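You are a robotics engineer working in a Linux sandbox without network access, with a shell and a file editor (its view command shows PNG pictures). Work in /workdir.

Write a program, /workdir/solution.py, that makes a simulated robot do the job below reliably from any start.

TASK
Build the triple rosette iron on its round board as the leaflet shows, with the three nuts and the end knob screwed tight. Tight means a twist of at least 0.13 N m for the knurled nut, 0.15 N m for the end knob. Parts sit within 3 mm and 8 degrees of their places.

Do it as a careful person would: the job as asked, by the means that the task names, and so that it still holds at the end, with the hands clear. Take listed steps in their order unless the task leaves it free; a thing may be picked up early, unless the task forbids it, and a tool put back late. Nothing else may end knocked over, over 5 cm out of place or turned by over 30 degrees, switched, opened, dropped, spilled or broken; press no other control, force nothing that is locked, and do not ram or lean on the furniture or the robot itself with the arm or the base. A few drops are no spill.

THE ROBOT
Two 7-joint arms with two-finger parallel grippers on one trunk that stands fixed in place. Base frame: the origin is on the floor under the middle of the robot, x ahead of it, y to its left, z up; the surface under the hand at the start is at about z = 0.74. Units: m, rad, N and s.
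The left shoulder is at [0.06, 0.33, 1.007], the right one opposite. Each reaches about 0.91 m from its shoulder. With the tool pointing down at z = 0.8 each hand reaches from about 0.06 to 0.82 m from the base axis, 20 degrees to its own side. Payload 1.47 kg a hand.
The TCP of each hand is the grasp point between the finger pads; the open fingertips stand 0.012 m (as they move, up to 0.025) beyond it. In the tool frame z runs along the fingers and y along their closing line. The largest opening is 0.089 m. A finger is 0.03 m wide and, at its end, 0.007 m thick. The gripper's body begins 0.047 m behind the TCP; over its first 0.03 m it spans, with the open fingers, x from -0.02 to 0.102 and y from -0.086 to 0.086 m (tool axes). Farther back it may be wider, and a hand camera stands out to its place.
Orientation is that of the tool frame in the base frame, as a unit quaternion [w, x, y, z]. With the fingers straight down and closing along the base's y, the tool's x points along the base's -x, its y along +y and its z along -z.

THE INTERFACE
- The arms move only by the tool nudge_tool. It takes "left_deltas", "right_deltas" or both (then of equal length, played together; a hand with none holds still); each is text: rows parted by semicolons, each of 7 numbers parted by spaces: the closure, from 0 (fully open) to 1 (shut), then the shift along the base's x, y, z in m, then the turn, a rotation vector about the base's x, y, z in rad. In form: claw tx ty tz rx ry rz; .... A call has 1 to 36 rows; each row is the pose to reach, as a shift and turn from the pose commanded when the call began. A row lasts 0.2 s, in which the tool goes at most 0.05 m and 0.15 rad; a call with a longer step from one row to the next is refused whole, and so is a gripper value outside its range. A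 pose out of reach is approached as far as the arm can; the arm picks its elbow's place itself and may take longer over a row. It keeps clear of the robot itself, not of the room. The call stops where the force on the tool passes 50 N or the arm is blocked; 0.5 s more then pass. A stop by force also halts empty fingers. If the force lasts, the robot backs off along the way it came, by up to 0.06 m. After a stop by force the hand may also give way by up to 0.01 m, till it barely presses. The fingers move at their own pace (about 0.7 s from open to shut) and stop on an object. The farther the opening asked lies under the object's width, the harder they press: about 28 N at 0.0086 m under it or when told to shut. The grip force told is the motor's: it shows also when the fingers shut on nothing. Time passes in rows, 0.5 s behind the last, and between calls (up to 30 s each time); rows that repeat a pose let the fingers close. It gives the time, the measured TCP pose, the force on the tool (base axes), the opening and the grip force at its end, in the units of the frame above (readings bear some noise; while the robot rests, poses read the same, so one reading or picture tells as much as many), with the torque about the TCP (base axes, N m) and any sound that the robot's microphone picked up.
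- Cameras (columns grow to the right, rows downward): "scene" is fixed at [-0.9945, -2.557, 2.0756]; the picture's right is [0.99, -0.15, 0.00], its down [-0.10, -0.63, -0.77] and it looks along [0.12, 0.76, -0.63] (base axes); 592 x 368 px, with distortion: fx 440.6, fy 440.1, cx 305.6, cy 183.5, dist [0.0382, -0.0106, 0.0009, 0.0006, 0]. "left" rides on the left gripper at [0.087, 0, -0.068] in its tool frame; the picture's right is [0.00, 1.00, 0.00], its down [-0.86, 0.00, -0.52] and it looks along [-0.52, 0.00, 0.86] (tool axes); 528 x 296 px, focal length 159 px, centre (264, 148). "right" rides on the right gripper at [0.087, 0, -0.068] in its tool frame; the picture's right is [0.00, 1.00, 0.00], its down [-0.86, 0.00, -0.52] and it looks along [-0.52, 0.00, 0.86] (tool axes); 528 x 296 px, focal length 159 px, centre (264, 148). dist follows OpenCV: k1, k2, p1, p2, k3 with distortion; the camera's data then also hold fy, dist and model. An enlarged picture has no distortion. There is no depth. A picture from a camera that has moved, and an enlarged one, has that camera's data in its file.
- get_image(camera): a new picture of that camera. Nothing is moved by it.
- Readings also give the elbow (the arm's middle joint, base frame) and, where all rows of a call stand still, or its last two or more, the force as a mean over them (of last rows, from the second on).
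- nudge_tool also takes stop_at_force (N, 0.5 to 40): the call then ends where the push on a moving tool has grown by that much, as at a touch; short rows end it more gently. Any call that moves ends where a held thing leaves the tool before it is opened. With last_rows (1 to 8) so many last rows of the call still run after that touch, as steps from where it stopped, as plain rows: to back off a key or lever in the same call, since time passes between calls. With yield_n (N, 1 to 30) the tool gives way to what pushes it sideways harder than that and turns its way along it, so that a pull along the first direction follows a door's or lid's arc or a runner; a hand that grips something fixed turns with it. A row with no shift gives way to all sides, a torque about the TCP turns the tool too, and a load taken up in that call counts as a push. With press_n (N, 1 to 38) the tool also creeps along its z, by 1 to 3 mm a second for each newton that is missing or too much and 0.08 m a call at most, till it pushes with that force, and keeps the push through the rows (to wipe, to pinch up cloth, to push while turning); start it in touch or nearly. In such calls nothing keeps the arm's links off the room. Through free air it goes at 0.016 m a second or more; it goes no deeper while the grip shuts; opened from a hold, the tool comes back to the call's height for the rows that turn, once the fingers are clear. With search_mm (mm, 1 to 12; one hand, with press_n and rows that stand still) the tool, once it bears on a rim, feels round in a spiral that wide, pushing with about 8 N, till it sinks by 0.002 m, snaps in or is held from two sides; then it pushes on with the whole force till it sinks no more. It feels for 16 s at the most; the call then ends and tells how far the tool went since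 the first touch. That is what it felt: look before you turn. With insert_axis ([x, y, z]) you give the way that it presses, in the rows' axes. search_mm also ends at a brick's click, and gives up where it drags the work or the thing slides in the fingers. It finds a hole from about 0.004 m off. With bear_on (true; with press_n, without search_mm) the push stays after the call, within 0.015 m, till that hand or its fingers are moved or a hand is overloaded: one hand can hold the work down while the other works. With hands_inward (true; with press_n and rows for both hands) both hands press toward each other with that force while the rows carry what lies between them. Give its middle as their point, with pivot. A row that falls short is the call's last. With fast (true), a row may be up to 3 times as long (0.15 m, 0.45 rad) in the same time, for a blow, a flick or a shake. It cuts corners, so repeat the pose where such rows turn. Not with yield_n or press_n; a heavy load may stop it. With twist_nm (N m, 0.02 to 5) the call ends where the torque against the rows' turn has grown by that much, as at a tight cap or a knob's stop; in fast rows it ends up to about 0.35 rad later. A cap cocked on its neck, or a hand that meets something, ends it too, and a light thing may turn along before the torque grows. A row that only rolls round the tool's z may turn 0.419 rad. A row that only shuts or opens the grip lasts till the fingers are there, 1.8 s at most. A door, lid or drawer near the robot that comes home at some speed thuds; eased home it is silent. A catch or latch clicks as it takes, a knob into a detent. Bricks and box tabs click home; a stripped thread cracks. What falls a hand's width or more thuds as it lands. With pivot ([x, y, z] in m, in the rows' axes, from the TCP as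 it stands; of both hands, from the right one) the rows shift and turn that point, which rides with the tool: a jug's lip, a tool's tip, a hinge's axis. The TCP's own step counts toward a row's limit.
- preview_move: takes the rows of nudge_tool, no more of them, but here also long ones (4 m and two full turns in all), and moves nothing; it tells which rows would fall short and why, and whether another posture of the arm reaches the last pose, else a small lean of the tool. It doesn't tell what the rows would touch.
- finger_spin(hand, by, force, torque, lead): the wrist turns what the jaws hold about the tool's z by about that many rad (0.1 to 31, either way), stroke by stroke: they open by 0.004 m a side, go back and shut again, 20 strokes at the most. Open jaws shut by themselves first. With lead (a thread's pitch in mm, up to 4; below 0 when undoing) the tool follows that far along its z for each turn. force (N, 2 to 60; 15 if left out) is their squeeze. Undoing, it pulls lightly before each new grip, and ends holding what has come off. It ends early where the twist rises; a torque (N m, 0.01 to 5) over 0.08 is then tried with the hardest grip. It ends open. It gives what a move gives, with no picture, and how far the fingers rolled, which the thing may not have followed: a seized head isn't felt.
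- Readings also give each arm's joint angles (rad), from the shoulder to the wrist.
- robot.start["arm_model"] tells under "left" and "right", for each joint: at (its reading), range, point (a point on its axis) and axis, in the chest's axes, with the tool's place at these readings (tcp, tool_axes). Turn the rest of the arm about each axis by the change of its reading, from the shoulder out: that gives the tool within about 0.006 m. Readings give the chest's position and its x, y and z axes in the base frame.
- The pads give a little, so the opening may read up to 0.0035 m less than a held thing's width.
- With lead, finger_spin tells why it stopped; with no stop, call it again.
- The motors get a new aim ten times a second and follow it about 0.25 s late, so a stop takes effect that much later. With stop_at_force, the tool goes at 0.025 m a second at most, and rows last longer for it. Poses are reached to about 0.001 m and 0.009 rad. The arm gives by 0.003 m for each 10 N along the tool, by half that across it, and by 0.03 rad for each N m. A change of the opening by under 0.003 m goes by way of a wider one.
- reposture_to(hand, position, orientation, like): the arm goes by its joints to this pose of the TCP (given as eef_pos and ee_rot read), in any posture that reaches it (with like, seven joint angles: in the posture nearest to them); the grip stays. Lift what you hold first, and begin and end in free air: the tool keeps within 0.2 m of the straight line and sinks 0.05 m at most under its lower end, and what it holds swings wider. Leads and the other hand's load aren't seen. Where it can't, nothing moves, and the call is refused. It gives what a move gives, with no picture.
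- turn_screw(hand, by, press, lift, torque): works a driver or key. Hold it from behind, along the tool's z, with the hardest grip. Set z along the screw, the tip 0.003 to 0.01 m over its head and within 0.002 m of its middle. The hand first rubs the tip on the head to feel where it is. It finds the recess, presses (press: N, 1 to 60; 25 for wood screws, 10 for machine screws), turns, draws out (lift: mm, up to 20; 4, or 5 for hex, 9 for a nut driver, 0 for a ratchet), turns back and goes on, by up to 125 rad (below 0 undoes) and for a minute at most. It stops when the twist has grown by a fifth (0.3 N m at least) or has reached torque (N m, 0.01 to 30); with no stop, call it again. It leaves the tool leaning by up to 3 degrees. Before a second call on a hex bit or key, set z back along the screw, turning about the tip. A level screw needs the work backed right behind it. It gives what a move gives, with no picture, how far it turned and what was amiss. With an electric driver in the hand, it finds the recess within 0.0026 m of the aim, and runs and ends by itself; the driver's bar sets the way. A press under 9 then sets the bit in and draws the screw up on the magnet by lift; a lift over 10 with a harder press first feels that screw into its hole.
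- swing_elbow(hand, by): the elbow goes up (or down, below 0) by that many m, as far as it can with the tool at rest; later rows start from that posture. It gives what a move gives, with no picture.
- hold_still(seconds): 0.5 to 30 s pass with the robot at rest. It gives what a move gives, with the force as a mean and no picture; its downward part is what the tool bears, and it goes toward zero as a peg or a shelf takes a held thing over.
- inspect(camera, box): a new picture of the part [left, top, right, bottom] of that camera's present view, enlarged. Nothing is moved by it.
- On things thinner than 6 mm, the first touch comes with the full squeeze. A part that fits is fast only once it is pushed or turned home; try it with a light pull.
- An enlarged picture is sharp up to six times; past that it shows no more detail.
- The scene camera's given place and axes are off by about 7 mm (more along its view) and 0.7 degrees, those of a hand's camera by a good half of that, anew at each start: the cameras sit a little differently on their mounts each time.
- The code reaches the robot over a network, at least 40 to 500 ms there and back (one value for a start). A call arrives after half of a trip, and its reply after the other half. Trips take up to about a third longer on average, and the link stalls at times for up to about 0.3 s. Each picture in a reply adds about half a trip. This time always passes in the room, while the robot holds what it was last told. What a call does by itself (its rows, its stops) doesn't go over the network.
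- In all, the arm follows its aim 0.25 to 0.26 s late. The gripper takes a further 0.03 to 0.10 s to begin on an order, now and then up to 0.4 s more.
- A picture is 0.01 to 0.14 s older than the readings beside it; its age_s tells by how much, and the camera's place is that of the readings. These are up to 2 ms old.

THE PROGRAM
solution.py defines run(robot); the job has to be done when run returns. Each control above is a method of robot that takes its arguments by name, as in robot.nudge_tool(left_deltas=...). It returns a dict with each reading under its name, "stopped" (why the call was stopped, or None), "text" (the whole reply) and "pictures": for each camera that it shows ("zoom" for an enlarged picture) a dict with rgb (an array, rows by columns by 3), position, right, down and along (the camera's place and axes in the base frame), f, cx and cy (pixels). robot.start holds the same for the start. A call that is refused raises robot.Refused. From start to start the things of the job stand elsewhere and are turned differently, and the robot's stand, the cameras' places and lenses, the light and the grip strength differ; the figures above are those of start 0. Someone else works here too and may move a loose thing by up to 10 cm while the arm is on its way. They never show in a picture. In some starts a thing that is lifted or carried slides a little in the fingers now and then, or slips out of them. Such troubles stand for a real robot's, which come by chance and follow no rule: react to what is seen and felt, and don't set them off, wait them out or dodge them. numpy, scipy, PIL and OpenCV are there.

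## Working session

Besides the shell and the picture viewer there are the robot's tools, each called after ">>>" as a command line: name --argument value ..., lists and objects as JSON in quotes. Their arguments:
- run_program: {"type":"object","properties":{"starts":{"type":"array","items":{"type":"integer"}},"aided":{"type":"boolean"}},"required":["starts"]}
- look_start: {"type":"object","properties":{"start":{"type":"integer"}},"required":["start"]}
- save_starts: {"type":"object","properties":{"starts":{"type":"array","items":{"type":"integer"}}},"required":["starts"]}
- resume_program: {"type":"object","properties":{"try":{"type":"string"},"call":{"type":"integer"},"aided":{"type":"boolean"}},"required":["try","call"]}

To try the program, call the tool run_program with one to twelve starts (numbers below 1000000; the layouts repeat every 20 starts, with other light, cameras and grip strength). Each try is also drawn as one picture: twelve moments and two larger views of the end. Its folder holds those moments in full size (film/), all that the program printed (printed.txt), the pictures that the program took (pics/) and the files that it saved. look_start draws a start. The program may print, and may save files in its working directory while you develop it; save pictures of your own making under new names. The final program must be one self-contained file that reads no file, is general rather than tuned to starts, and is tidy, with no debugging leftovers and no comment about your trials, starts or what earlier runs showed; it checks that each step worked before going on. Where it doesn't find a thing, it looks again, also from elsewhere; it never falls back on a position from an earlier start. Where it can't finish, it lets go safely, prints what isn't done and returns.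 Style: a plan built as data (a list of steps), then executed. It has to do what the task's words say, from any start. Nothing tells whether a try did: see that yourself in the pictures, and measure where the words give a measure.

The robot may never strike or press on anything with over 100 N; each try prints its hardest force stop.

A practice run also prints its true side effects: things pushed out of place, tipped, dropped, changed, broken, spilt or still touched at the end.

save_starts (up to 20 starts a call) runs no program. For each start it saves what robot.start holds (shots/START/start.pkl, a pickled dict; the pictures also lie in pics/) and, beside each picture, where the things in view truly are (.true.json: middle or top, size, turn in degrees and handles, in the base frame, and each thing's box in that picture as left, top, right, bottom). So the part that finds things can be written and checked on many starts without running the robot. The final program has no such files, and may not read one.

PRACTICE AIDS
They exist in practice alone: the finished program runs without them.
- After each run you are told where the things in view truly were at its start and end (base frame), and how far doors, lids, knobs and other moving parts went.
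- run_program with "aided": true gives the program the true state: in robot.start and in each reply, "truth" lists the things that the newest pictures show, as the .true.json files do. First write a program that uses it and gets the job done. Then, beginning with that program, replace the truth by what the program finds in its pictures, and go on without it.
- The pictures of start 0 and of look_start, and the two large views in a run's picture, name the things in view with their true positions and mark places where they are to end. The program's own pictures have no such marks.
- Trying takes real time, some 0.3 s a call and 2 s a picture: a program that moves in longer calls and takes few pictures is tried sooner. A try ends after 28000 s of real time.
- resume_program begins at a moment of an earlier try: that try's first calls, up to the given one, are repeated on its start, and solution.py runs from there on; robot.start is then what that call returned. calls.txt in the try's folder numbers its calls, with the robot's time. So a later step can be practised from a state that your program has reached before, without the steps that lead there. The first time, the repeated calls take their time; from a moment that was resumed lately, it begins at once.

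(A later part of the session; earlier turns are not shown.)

View /workdir/dev/t.png

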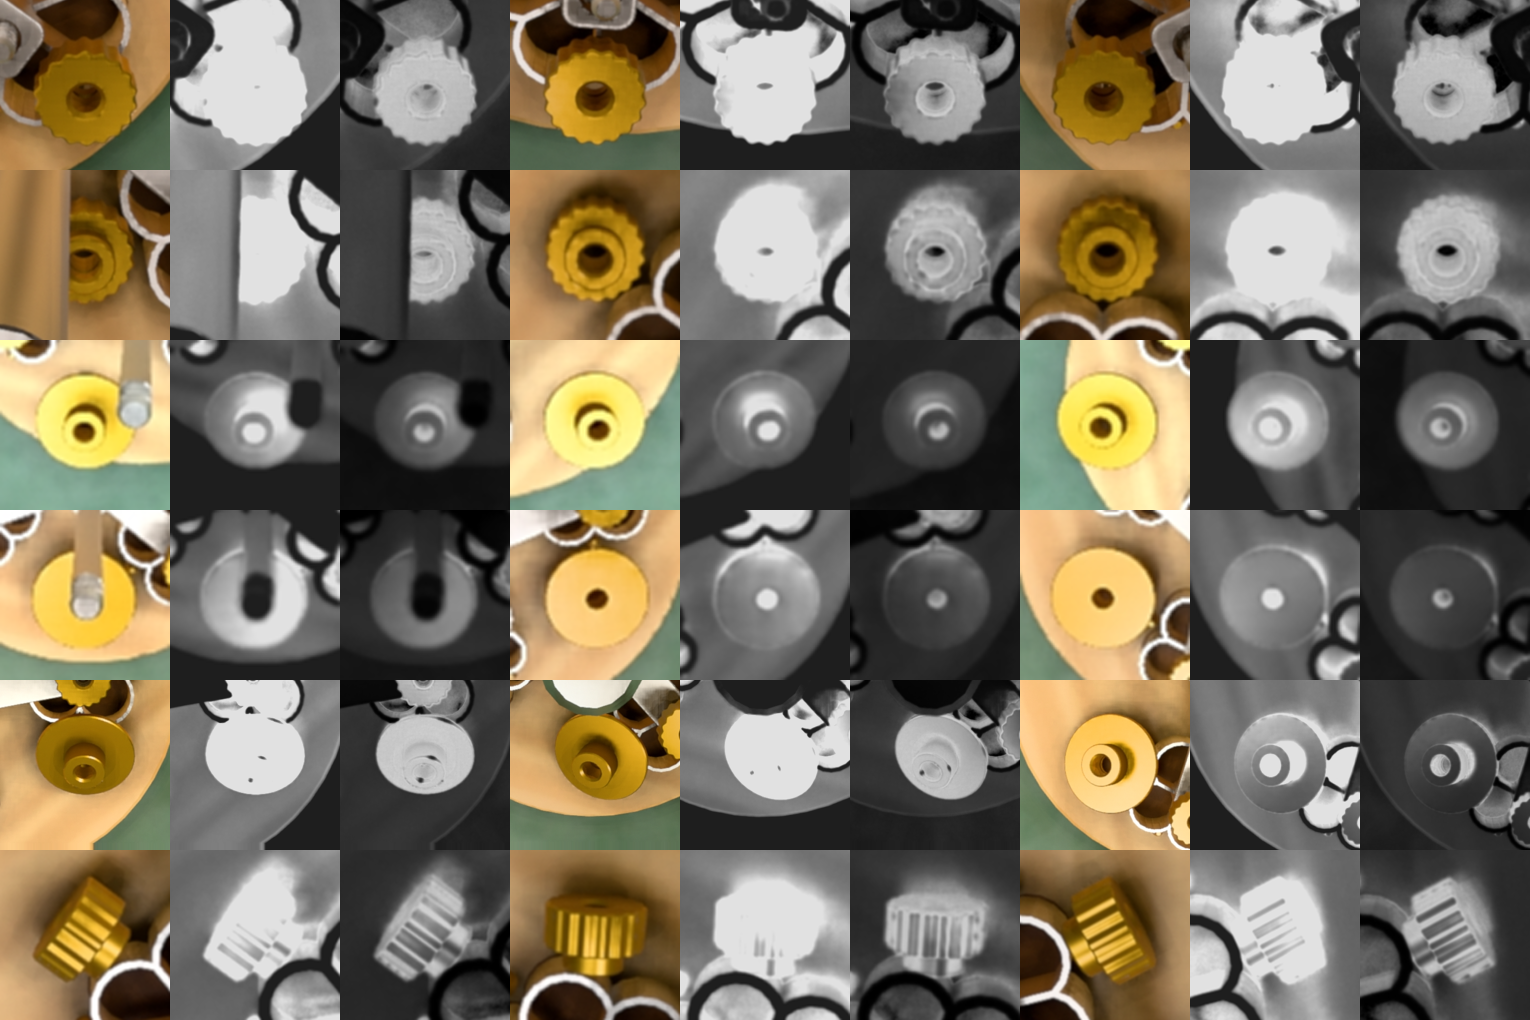

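```bash
cd /workdir; ls; ls dev dev/src; wc -l dev/src/*
```

```text
dev
pics
runs
shots
solution.py
start0
dev:
a0.txt
a1.txt
b0.txt
b1.txt
base.py
build.py
c1.py
c2.py
c3.py
cal4.npy
cases.py
chk_survey.py
col.pkl
col2.pkl
d1.py
e1.py
ed.py
final.py
fit0.py
fit1.py
fit2.py
fit3.py
fit4.py
fit5.py
g1.py
g1a.txt
g1b.txt
g2.py
g3.py
g4.py
g5.py
g6.py
g7.py
g8.py
jr.py
k1.py
k10.py
k11.py
k12.py
k13.py
k14.py
k15.py
k2.py
k3.py
k4.py
k5.py
k6.py
k7.py
k8.py
k9.py
m0.png
m1.png
m1.py
m101.png
m108.png
m118.png
m2.png
m2.py
m3.png
m3.py
m4.py
m5.py
m6.py
m7.py
m8.py
maps.py
margins.py
mkset.py
mock.py
mont.py
p0.txt
p1.py
prof.py
pv.py
rec.py
remap.py
set035.pkl
sl.py
solution_036.py
src
src_bak1
src_bak2
src_bak3
src_bak4
src_bak5
src_bak6
src_bak7
src_bak8
src_bak9
sum4.py
sum6.py
t.png
t1.py
t2.py
test_detect.py
test_scene.py
tile.py
truepose.pkl
tx.py
util.py
v1.py
v10.py
v11.py
v12.py
v13.py
v14.py
v15.py
v16.py
v17.py
v18.py
v19.py
v2.py
v20.py
v3.py
v4.py
v5.py
v6.py
v7.py
v8.py
v9.py
w1.py
w2.py
w3.py
w4.py
w5.py
x1.py
x2.py
x3.py
x4.py
x5.py
x6.py
x7.py
x8.py
x9.py

dev/src:
10_head.py
20_parts.py
30_view.py
35_track.py
37_locate.py
40_scene.py
50_hand.py
55_strokes.py
60_bench.py
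70_job.py
  107 dev/src/10_head.py
  203 dev/src/20_parts.py
   98 dev/src/30_view.py
  193 dev/src/35_track.py
   92 dev/src/37_locate.py
  173 dev/src/40_scene.py
  247 dev/src/50_hand.py
   55 dev/src/55_strokes.py
  230 dev/src/60_bench.py
  468 dev/src/70_job.py
 1866 total
```

```bash
cd /workdir/dev; cat src/10_head.py src/20_parts.py src/30_view.py
```

```text
"""Assemble the triple rosette iron on its round board.

The hand cameras find the parts and are calibrated on the board's outlines. Each
part is measured before it is gripped, in the fingers, and after it is set down.
Lengths are in m, angles in rad; a pose is a 4 x 4 matrix in the base frame.
"""
import contextlib
import functools
import itertools
from collections import namedtuple
from dataclasses import dataclass, replace

import cv2
import numpy as np
from scipy import ndimage
from scipy.spatial import KDTree
from scipy.spatial.distance import cdist
from scipy.spatial.transform import Rotation

MM = 0.001
TURN = 2 * np.pi


class Trouble(Exception):
    """A step did not work; it may be tried again."""


class GaveUp(Exception):
    """The job cannot be finished."""


class Moved(Exception):
    """A part is no longer where it was seen, or has left the fingers."""

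    def __init__(self, part):
        super().__init__(f"the {part.shape.name} is not where it was")
        self.part = part


# ------------------------------------------------------------------ poses

def make_pose(position=(0, 0, 0), rotvec=(0, 0, 0)):
    pose = np.eye(4)
    pose[:3, :3] = Rotation.from_rotvec(rotvec).as_matrix()
    pose[:3, 3] = position
    return pose


def upright(x=0.0, y=0.0, z=0.0, yaw=0.0):
    return make_pose((x, y, z), (0, 0, yaw))


def tool_pose(position, yaw, lean=0.0):
    """The fingers point down, leaning toward the camera's side by `lean`."""
    return upright(*position, yaw) @ make_pose(rotvec=(0, np.pi + lean, 0))


def shifted(pose, x=0.0, y=0.0, z=0.0):
    return upright(x, y, z) @ pose


def turned(pose, angle, about=None):
    """The pose turned about the vertical through its own origin, or through that of another pose."""
    origin = (pose if about is None else about)[:3, 3]
    return upright(*origin, angle) @ upright(*-origin) @ pose


def inverse(pose):
    return np.linalg.inv(pose)


def apply(pose, points):
    return np.asarray(points) @ pose[:3, :3].T + pose[:3, 3]


def rotvec_between(start, end):
    return Rotation.from_matrix(end[:3, :3] @ start[:3, :3].T).as_rotvec()


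def angle_between(start, end):
    return np.linalg.norm(rotvec_between(start, end))


def yaw_of(pose):
    return np.arctan2(-pose[0, 1], pose[1, 1])


def tilt_of(pose):
    return np.arccos(min(1.0, abs(pose[2, 2])))


def wrap(angle, period=TURN):
    return (angle + period / 2) % period - period / 2


def apart(a, b):
    """The level distance between two poses."""
    return np.linalg.norm(a[:2, 3] - b[:2, 3])


def unit(vectors):
    return vectors / (np.linalg.norm(vectors, axis=-1, keepdims=True) + 1e-12)


def direction(angle):
    return np.stack([np.cos(angle), np.sin(angle)], -1)


# ------------------------------------------------------------------ the parts

BOARD_TOP = 0.021
PEG_TOP = 0.029
BOARD_RADIUS = 0.1
SEAT_RADIUS = 0.0542
RIM_HEIGHT = 0.0168
HUB_HEIGHT = 0.024
STUD_HEIGHT = 0.038
ARM_THICKNESS = 0.003
COLLAR_HEIGHT = 0.042
STEM_HEIGHT = 0.144
PITCH = 0.001
NUT_WINDOW = (0.2, 0.86)  # the rod passes between palm and camera at these angles from the tool's x

# An edge is known by the channel (red, green, blue, whiteness, warmth) that falls from its inside to its outside.
RED_RISES, GREEN_RISES = (-1, 0, 0, 0, 0), (0, -1, 0, 0, 0)
WHITE_FALLS, WARMTH_FALLS, ANY_CHANGE = (0, 0, 0, 1, 0), (0, 0, 0, 0, 1), (0, 0, 0, 0, 0)
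HUES = {"brass": (0.55, 1.1), "wood": (0.25, 0.58)}  # from 0 for red to 1 for yellow


def arc(radius, start=0.0, end=TURN, centre=(0, 0)):
    count = max(12, int(abs(end - start) * radius / (2 * MM)))
    return np.array(centre) + radius * direction(np.linspace(start, end, count + 1))


def segment(start, end):
    return np.linspace(start, end, int(np.linalg.norm(np.subtract(end, start)) / (2 * MM)) + 2)


def all_round(curves, count, phase=0.0):
    return [curve @ upright(yaw=phase + k * TURN / count)[:2, :2].T for k in range(count) for curve in curves]


def petals(count, offset, radius):
    """The wall and the spokes of a mould made of round petals."""
    half = np.pi / count
    notch = (offset * np.cos(half) + np.sqrt(radius ** 2 - (offset * np.sin(half)) ** 2)) * direction(half)
    span = 0.88 * np.arctan2(notch[1], notch[0] - offset)
    return (all_round([arc(radius, -span, span, (offset, 0))], count, np.pi / 6),
            all_round([segment(0.008 * direction(half), 0.92 * notch)], count, np.pi / 6))


def heart():
    """The wall and the spokes of the heart; its point lies toward -x."""
    lobe = arc(0.01493, -0.9, 2.295, (0.0075, 0.0129))
    half = [lobe, segment(lobe[-1], (-0.0285, 0.0006))]
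    spoke = segment(0.0078 * direction(2.295), 0.018 * direction(2.295))
    return half + [curve[::-1] * (1, -1) for curve in half], [spoke, spoke * (1, -1), segment((0.008, 0), (0.014, 0))]


def edges(curves, height, look, ridge=0.0):
    """Rows of point, tangent, look and ridge half-width; the inside lies to a curve's left."""
    curves = [curve if curve.shape[1] == 3 else np.column_stack([curve, np.full(len(curve), height)]) for curve in curves]
    starts, ends = np.vstack([curve[:-1] for curve in curves]), np.vstack([curve[1:] for curve in curves])
    return np.column_stack([(starts + ends) / 2, unit(ends - starts), np.tile((*look, ridge), (len(starts), 1))])


def edges_at(rows, pose):
    return np.column_stack([apply(pose, rows[:, :3]), rows[:, 3:6] @ pose[:3, :3].T, rows[:, 6:]])


def rings(*circles):
    """Points on these circles (radius, height)."""
    return np.vstack([edges([arc(radius)], height, ANY_CHANGE)[:, :3] for radius, height in circles])


@dataclass(eq=False)
class Shape:
    """A kind of part, standing on z = 0 with its axis along z."""

    name: str
    material: str
    rows: np.ndarray  # the edges on its upper side
    body: list  # the cylinders (radius, top) around its axis that it fills
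    pillars: list = None  # upright columns (x, y, radius, top) that fill it more closely
    period: float = 0.0  # the turn after which it looks the same; 0 if it is round
    hull: np.ndarray = None  # the points whose hull is its silhouette, if it is known by that
    outline: tuple = ANY_CHANGE  # the look of that silhouette
    core: float = 0.0  # how far round its middle it hides the table at least
    roughness: float = 0.35 * MM  # how far its edges may stray from these
    least_quality: float = 0.65  # the share of its edges that a sighting must show
    hold: float = 0.0  # the height of the fingertips that hold it
    width: float = 0.0  # its width between the fingers
    thread: float = 0.0  # how far above its seat its thread begins
    turning_hold: float = 0.0  # the height of the fingertips that turn it
    stroke: float = 0.0  # how far the wrist turns it at a time
    torque: float = 0.0  # the twist at which it is tight
    askew: float = 0.0  # the tilt up to which it is taken as if it stood upright
    rests: tuple = ()  # the tilts at which it may lie after a fall
    underside: np.ndarray = None  # the edges on its lower side
    crown: np.ndarray = None  # more edges on its upper side, which tell that from the lower one
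    barrel: tuple = (0, 0)  # the heights between which the fingers can take it when it lies
    releases: tuple = ()  # the tilts from which it falls upright, or at least part of the way
    tilt = spin = waist = 0.0  # how it lies, and how high its barrel's middle is then

    def __post_init__(self):
        self.radius = max(radius for radius, _ in self.body)
        self.height = max(top for _, top in self.body)
        self.pillars = self.pillars or [(0, 0, radius, top) for radius, top in self.body]
        self.points = np.vstack([rows[:, :3] for rows in (self.rows, self.underside, self.hull) if rows is not None])
        self.size = np.linalg.norm(self.points - self.points.mean(0), axis=1).max()
        self.kind, self.rest = self, np.eye(4)

    def fallen(self):
        """This kind of part as it is known in any attitude."""
        return replace(self, rows=self.rows if self.crown is None else np.vstack([self.rows, self.crown]),
                       outline=WARMTH_FALLS if self.material in HUES else self.outline,
                       least_quality=self.least_quality * (0.6 if self.hull is None else 1))

    def tilted(self, tilt, spin=0.0):
        """This kind of part, spun about its axis and tilted toward x, with its barrel's middle over the origin."""
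        kind = self.kind
        spun = apply(upright(yaw=spin), kind.points)
        sides = spun[[spun[:, 1].argmin(), spun[:, 1].argmax()]]
        middle = *sides.mean(0)[:2] * (kind.period > 0), np.mean(kind.barrel)
        rest = make_pose(rotvec=(0, tilt, 0)) @ upright(*np.negative(middle), spin)
        points = apply(rest, np.vstack([kind.points, rings(kind.body[-1]) * (0.7, 0.7, 1)]))
        rest = shifted(rest, z=-points[:, 2].min())
        shape = replace(kind.fallen(), rows=edges_at(kind.rows, rest), underside=edges_at(kind.underside, rest),
                        hull=None if kind.hull is None else apply(rest, kind.hull), pillars=None,
                        body=[(np.hypot(*points[:, :2].T).max(), np.ptp(points[:, 2]))],
                        period=TURN * (tilt < np.pi or kind.period > 0), width=np.ptp(sides[:, 1]))
        shape.kind, shape.rest, shape.tilt, shape.spin = kind, rest, tilt, spin
        shape.waist = -points[:, 2].min()
        shape.hold = max(0.003, shape.waist - 0.014)
        return shape

    def edges(self, view, pose):
        """The edges to be expected in this view."""
        facing = unit(apply(inverse(pose @ self.rest), view.camera[:3, 3]))[2]
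        face = self.underside if facing < -0.1 and self.underside is not None else self.rows
        if self.hull is None:
            return face
        pixels = view.project(apply(pose, self.hull)).astype(np.float32)
        corners = self.hull[cv2.convexHull(pixels, clockwise=True, returnPoints=False).ravel()]
        sides = [segment(start, end) for start, end in zip(corners, np.roll(corners, -1, 0))]
        outline = edges(sides, 0, self.outline)
        return np.vstack([face, outline]) if abs(facing) > 0.3 else outline

    def shown_points(self, attitude):
        """Points on the edges that show from above in this attitude."""
        face = self.rows if attitude[2, 2] > 0 else self.underside
        return (face[:, :3] if self.hull is None else self.points)[::2]

    def box(self, pose, margin=0.0):
        """Points that bound the part's edges, for framing a picture."""
        top = (self.rows if self.hull is None and not self.tilt else self.points)[:, 2].max()
        return apply(pose, rings((self.radius + margin, 0), (self.radius + margin, top)))


def mould(name, wall, spokes, period):
    rim, hub = edges(wall + spokes, RIM_HEIGHT, WHITE_FALLS, 0.0008), [arc(0.0064)]
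    stud = [(0.0064, HUB_HEIGHT), (0.003, STUD_HEIGHT)]
    cells = [(*0.75 * point, 0.25 * np.linalg.norm(point) + MM, RIM_HEIGHT) for point in rim[::4, :2]]
    underside = [edges(wall, 0, WHITE_FALLS, 0.0008), edges(spokes, 0.002, WHITE_FALLS, 0.0008), edges(hub, 0.002, WHITE_FALLS)]
    return Shape(name, "steel", rim, [(0.03, RIM_HEIGHT)] + stud, cells + [(0, 0, *size) for size in stud], period,
                 core=0.0015, hold=0.026, width=0.006, askew=0.95, rests=(np.pi,), underside=np.vstack(underside),
                 crown=edges(hub, HUB_HEIGHT, WHITE_FALLS), barrel=(0, RIM_HEIGHT), releases=(0.95,))


OUTLINES = [heart(), petals(6, 0.018, 0.01), petals(4, 0.01555, 0.0124)]
HEART = mould("heart mould", *OUTLINES[0], TURN)
FLOWER = mould("flower mould", *OUTLINES[1], TURN / 6)
CLOVER = mould("clover mould", *OUTLINES[2], TURN / 4)
MOULDS = [HEART, FLOWER, CLOVER]

SEATS = [upright(yaw=k * TURN / 3) @ upright(SEAT_RADIUS, 0, BOARD_TOP) for k in range(3)]
MARKS = [edges_at(edges(wall, 0, RED_RISES), seat) for (wall, _), seat in zip(OUTLINES, SEATS)]
PEGS = [[(0.0218, 0), (0.0138, 0.031), (0.0138, -0.031), (-0.0176, 0.017), (-0.0176, -0.017)],
        0.0273 * direction(np.radians([60, 180, 300])), 0.0239 * direction(np.radians([75, 165, 255, 345]))]
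BOARD = Shape("board", "beech", np.vstack(MARKS), [(BOARD_RADIUS, PEG_TOP)],
              [(*apply(seat, (*peg, 0))[:2], 0.004, PEG_TOP) for pegs, seat in zip(PEGS, SEATS) for peg in pegs]
              + [(0, 0, BOARD_RADIUS, BOARD_TOP)], TURN, core=0.085, least_quality=0.45)

ARM_SIDES = [segment((0.014, -0.008), (0.058, -0.008)), segment((0.062, -0.004), (0.062, 0.004)),
             segment((0.058, 0.008), (0.014, 0.008))]
STEM = Shape("stem", "steel", edges(all_round(ARM_SIDES, 3), ARM_THICKNESS, WHITE_FALLS),
             [(0.063, 0.01), (0.008, STEM_HEIGHT)],
             [(*reach * direction(k * TURN / 3), 0.01, ARM_THICKNESS) for k in range(3) for reach in (0.02, 0.037, 0.054)]
             + [(0, 0, 0.006, top) for top in np.linspace(0.024, STEM_HEIGHT, 5)],
             TURN / 3, core=0.006, least_quality=0.7, hold=0.11, width=0.008,
             askew=0.9, underside=edges(all_round(ARM_SIDES, 3), 0, ANY_CHANGE))
NUT = Shape("nut", "brass", edges([arc(0.01115), arc(0.0042)], 0.0147, ANY_CHANGE), [(0.0115, 0.015)],
            hull=rings((0.0066, 0), (0.01125, 0.0052), (0.01125, 0.0145)), roughness=0.5 * MM,
            hold=0.0025, width=0.0225, thread=0.0068, turning_hold=0.007, stroke=NUT_WINDOW[1] - NUT_WINDOW[0], torque=0.13,
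            askew=0.45, rests=(0.85, np.pi / 2, np.pi), underside=edges([arc(0.0066)] * 3 + [arc(0.004)], 0, ANY_CHANGE),
            barrel=(0.0052, 0.0145), releases=(0.27, 1.12, 1.84))
GUARD = Shape("heat guard", "brass", edges([arc(0.0098), arc(0.0058)], 0.014, ANY_CHANGE),
              [(0.024, 0.003), (0.01, 0.014)], hull=rings((0.0238, 0.0005), (0.0238, 0.0022)), hold=0.005, width=0.02,
              askew=0.9, rests=(np.pi,), underside=edges([arc(0.0048)] * 2, 0, ANY_CHANGE),
              barrel=(0, 0.0025), releases=(1.25,))
GRIP = Shape("wooden grip", "wood", edges([arc(0.0115), arc(0.0058)], 0.08, ANY_CHANGE), [(0.014, 0.08)],
             hull=rings((0.0115, 0), (0.0126, 0.0015), (0.014, 0.04), (0.0126, 0.0785), (0.0115, 0.08)),
             least_quality=0.6, hold=0.042, width=0.0275,
             askew=0.6, rests=(np.pi / 2,), underside=edges([arc(0.0115), arc(0.0058)], 0, ANY_CHANGE),
             barrel=(0.039, 0.041), releases=(0.04,))
KNOB = Shape("end knob", "black", edges([arc(0.0095)], 0.021, ANY_CHANGE)[:1], [(0.014, 0.021)],
             hull=rings((0.0137, 0), (0.0137, 0.0158), (0.0095, 0.0208)), outline=GREEN_RISES, roughness=0.7 * MM,
             least_quality=0.72, hold=0.0025, width=0.0275, thread=0.007, turning_hold=0.005, stroke=1.6, torque=0.15,
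             askew=0.45, rests=(np.pi / 2, np.pi), underside=edges([arc(0.005)] * 2, 0, ANY_CHANGE),
             barrel=(0, 0.0158), releases=(0.27, 1.84))

# ------------------------------------------------------------------ the gripper

FULL_OPENING = 0.0889
PICTURE_SIZE = np.array([528, 296])
NOMINAL_MOUNT = make_pose((0.087, 0, -0.068), (0, -0.5434, 0)) @ upright(yaw=np.pi / 2)


def fingertip(opening):
    """How far the fingertips stand beyond the TCP; the fingers swing on links."""
    return np.sqrt(0.055 ** 2 - (0.009 - opening / 2) ** 2) - 0.03


def finger_boxes(opening):
    """Boxes (x, y and z ranges in the tool frame) around fingers, links and palm."""
    half, tip = opening / 2, fingertip(opening)
    boxes = [((-0.022, 0.022), (-0.054, 0.054), (-0.078, -0.044)), ((-0.03, 0.03), (-0.054, 0.054), (-0.1, -0.078))]
    for side in (-1, 1):
        boxes += [((-0.016, 0.016), (side * half, side * (half + 0.008)), (tip - 0.02, tip)),
                  ((-0.017, 0.017), (side * half, side * (half + 0.015)), (tip - 0.06, tip - 0.019)),
                  ((-0.017, 0.017), (side * half, side * (half + 0.026)), (-0.05, tip - 0.039)),
                  ((-0.01, 0.01), (side * 0.03, side * (0.056 + 0.7 * half)), (-0.08, tip - 0.058))]
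    return boxes


def filled(boxes, spacing):
    """Points throughout these boxes."""
    return np.array([point for box in boxes for point in itertools.product(
        *(np.linspace(a, b, int(np.ceil(abs(b - a) / step)) + 1) for (a, b), step in zip(box, spacing)))])


@functools.cache
def gripper_points(opening):
    """Points that fill the fingers, the body with its side box, the camera on its boom, and the wrist."""
    body = [((-0.038, 0.038), (-0.052, 0.052), (-0.16, -0.1)), ((-0.058, -0.03), (-0.025, 0.025), (-0.118, -0.08)),
            ((0.075, 0.105), (-0.022, 0.022), (-0.098, -0.064)), ((0.036, 0.075), (-0.007, 0.007), (-0.12, -0.095))]
    wrist = rings(*[(0.052, z) for z in np.linspace(-0.3, -0.16, 12)])[::6]
    return np.vstack([filled(finger_boxes(opening) + body, (0.011, 0.011, 0.022)), wrist])


# ------------------------------------------------------------------ pictures

class View:
    """A hand camera's picture. Its place follows from the tool's pose and the camera's mount."""

    def __init__(self, picture, hand):
        self.hand, self.tool, self.opening = hand, hand.pose.copy(), hand.opening
        self.rgb = np.asarray(picture["rgb"])
        self.focal, self.centre = picture["f"], np.array([picture["cx"], picture["cy"]])
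        smooth = cv2.GaussianBlur(self.rgb.astype(np.float32), (0, 0), 0.7)
        red, green, blue = smooth.transpose(2, 0, 1)
        self.channels = np.dstack([smooth, 1.5 * smooth.min(2) - 0.5 * smooth.max(2),
                                   np.clip(130 * (red - blue) / (red + blue + 20), 10, 75)])
        self.bare = (green > 1.07 * red + 1) & (green > 1.03 * blue) & (blue > 0.45 * green)
        self.warm = (red - blue > np.minimum(0.3 * green + 4, 30)) & (red > 0.88 * green)
        self.hue = (green - blue) / np.maximum(red - blue, 1)
        light = np.median(green[self.bare] if self.bare.any() else green)
        self.dark = (green < 0.62 * light) & (green < 1.2 * red + 4) & (red < 1.3 * green + 6)
        self.unhidden = np.ones(self.rgb.shape[:2], np.float32)
        for box in finger_boxes(self.opening):
            corners = self.project(apply(self.tool, list(itertools.product(*box))))
            cv2.fillConvexPoly(self.unhidden, cv2.convexHull(corners.clip(-9999, 9999).astype(np.int32)), 0)
        self.unhidden = cv2.erode(self.unhidden, np.ones((9, 9)), borderValue=0)

    @property
    def camera(self):
        return self.tool @ self.hand.mount

    def project(self, points):
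        local = apply(inverse(self.camera), points)
        return self.centre + self.focal * local[..., :2] / np.maximum(local[..., 2:], 0.005)

    def point_at(self, pixel, height):
        """Where the ray through a pixel meets the level plane at that height."""
        ray = self.camera[:3, :3] @ np.append((np.asarray(pixel) - self.centre) / self.focal, 1)
        return self.camera[:3, 3] + ray * (height - self.camera[2, 3]) / ray[2]

    def pixels_per_metre(self, point):
        return self.focal / max(apply(inverse(self.camera), point)[2], 0.02)

    @staticmethod
    def sample(image, pixels, border=cv2.BORDER_REPLICATE):
        image, pixels = np.asarray(image, np.float32), np.asarray(pixels - 0.5, np.float32)
        return cv2.remap(image, pixels, None, cv2.INTER_LINEAR, borderMode=border)

    def covered(self, parts, margin):
        """The pixels on which these parts may lie."""
        mask = np.zeros(self.bare.shape, np.float32)
        for part in parts:
            for x, y, radius, top in part.shape.pillars:
                rim = [(*point, z) for point in arc(radius + margin, centre=(x, y)) for z in (0, top + 0.6 * margin)]
                cv2.fillConvexPoly(mask, cv2.convexHull(self.project(apply(part.pose, rim)).astype(np.int32)), 1)
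        return mask

    def shows(self, pixels):
        """Whether a grid of pixels lies in the picture and clear of the fingers."""
        return self.sample(self.unhidden, pixels, cv2.BORDER_CONSTANT) > 0.99
```

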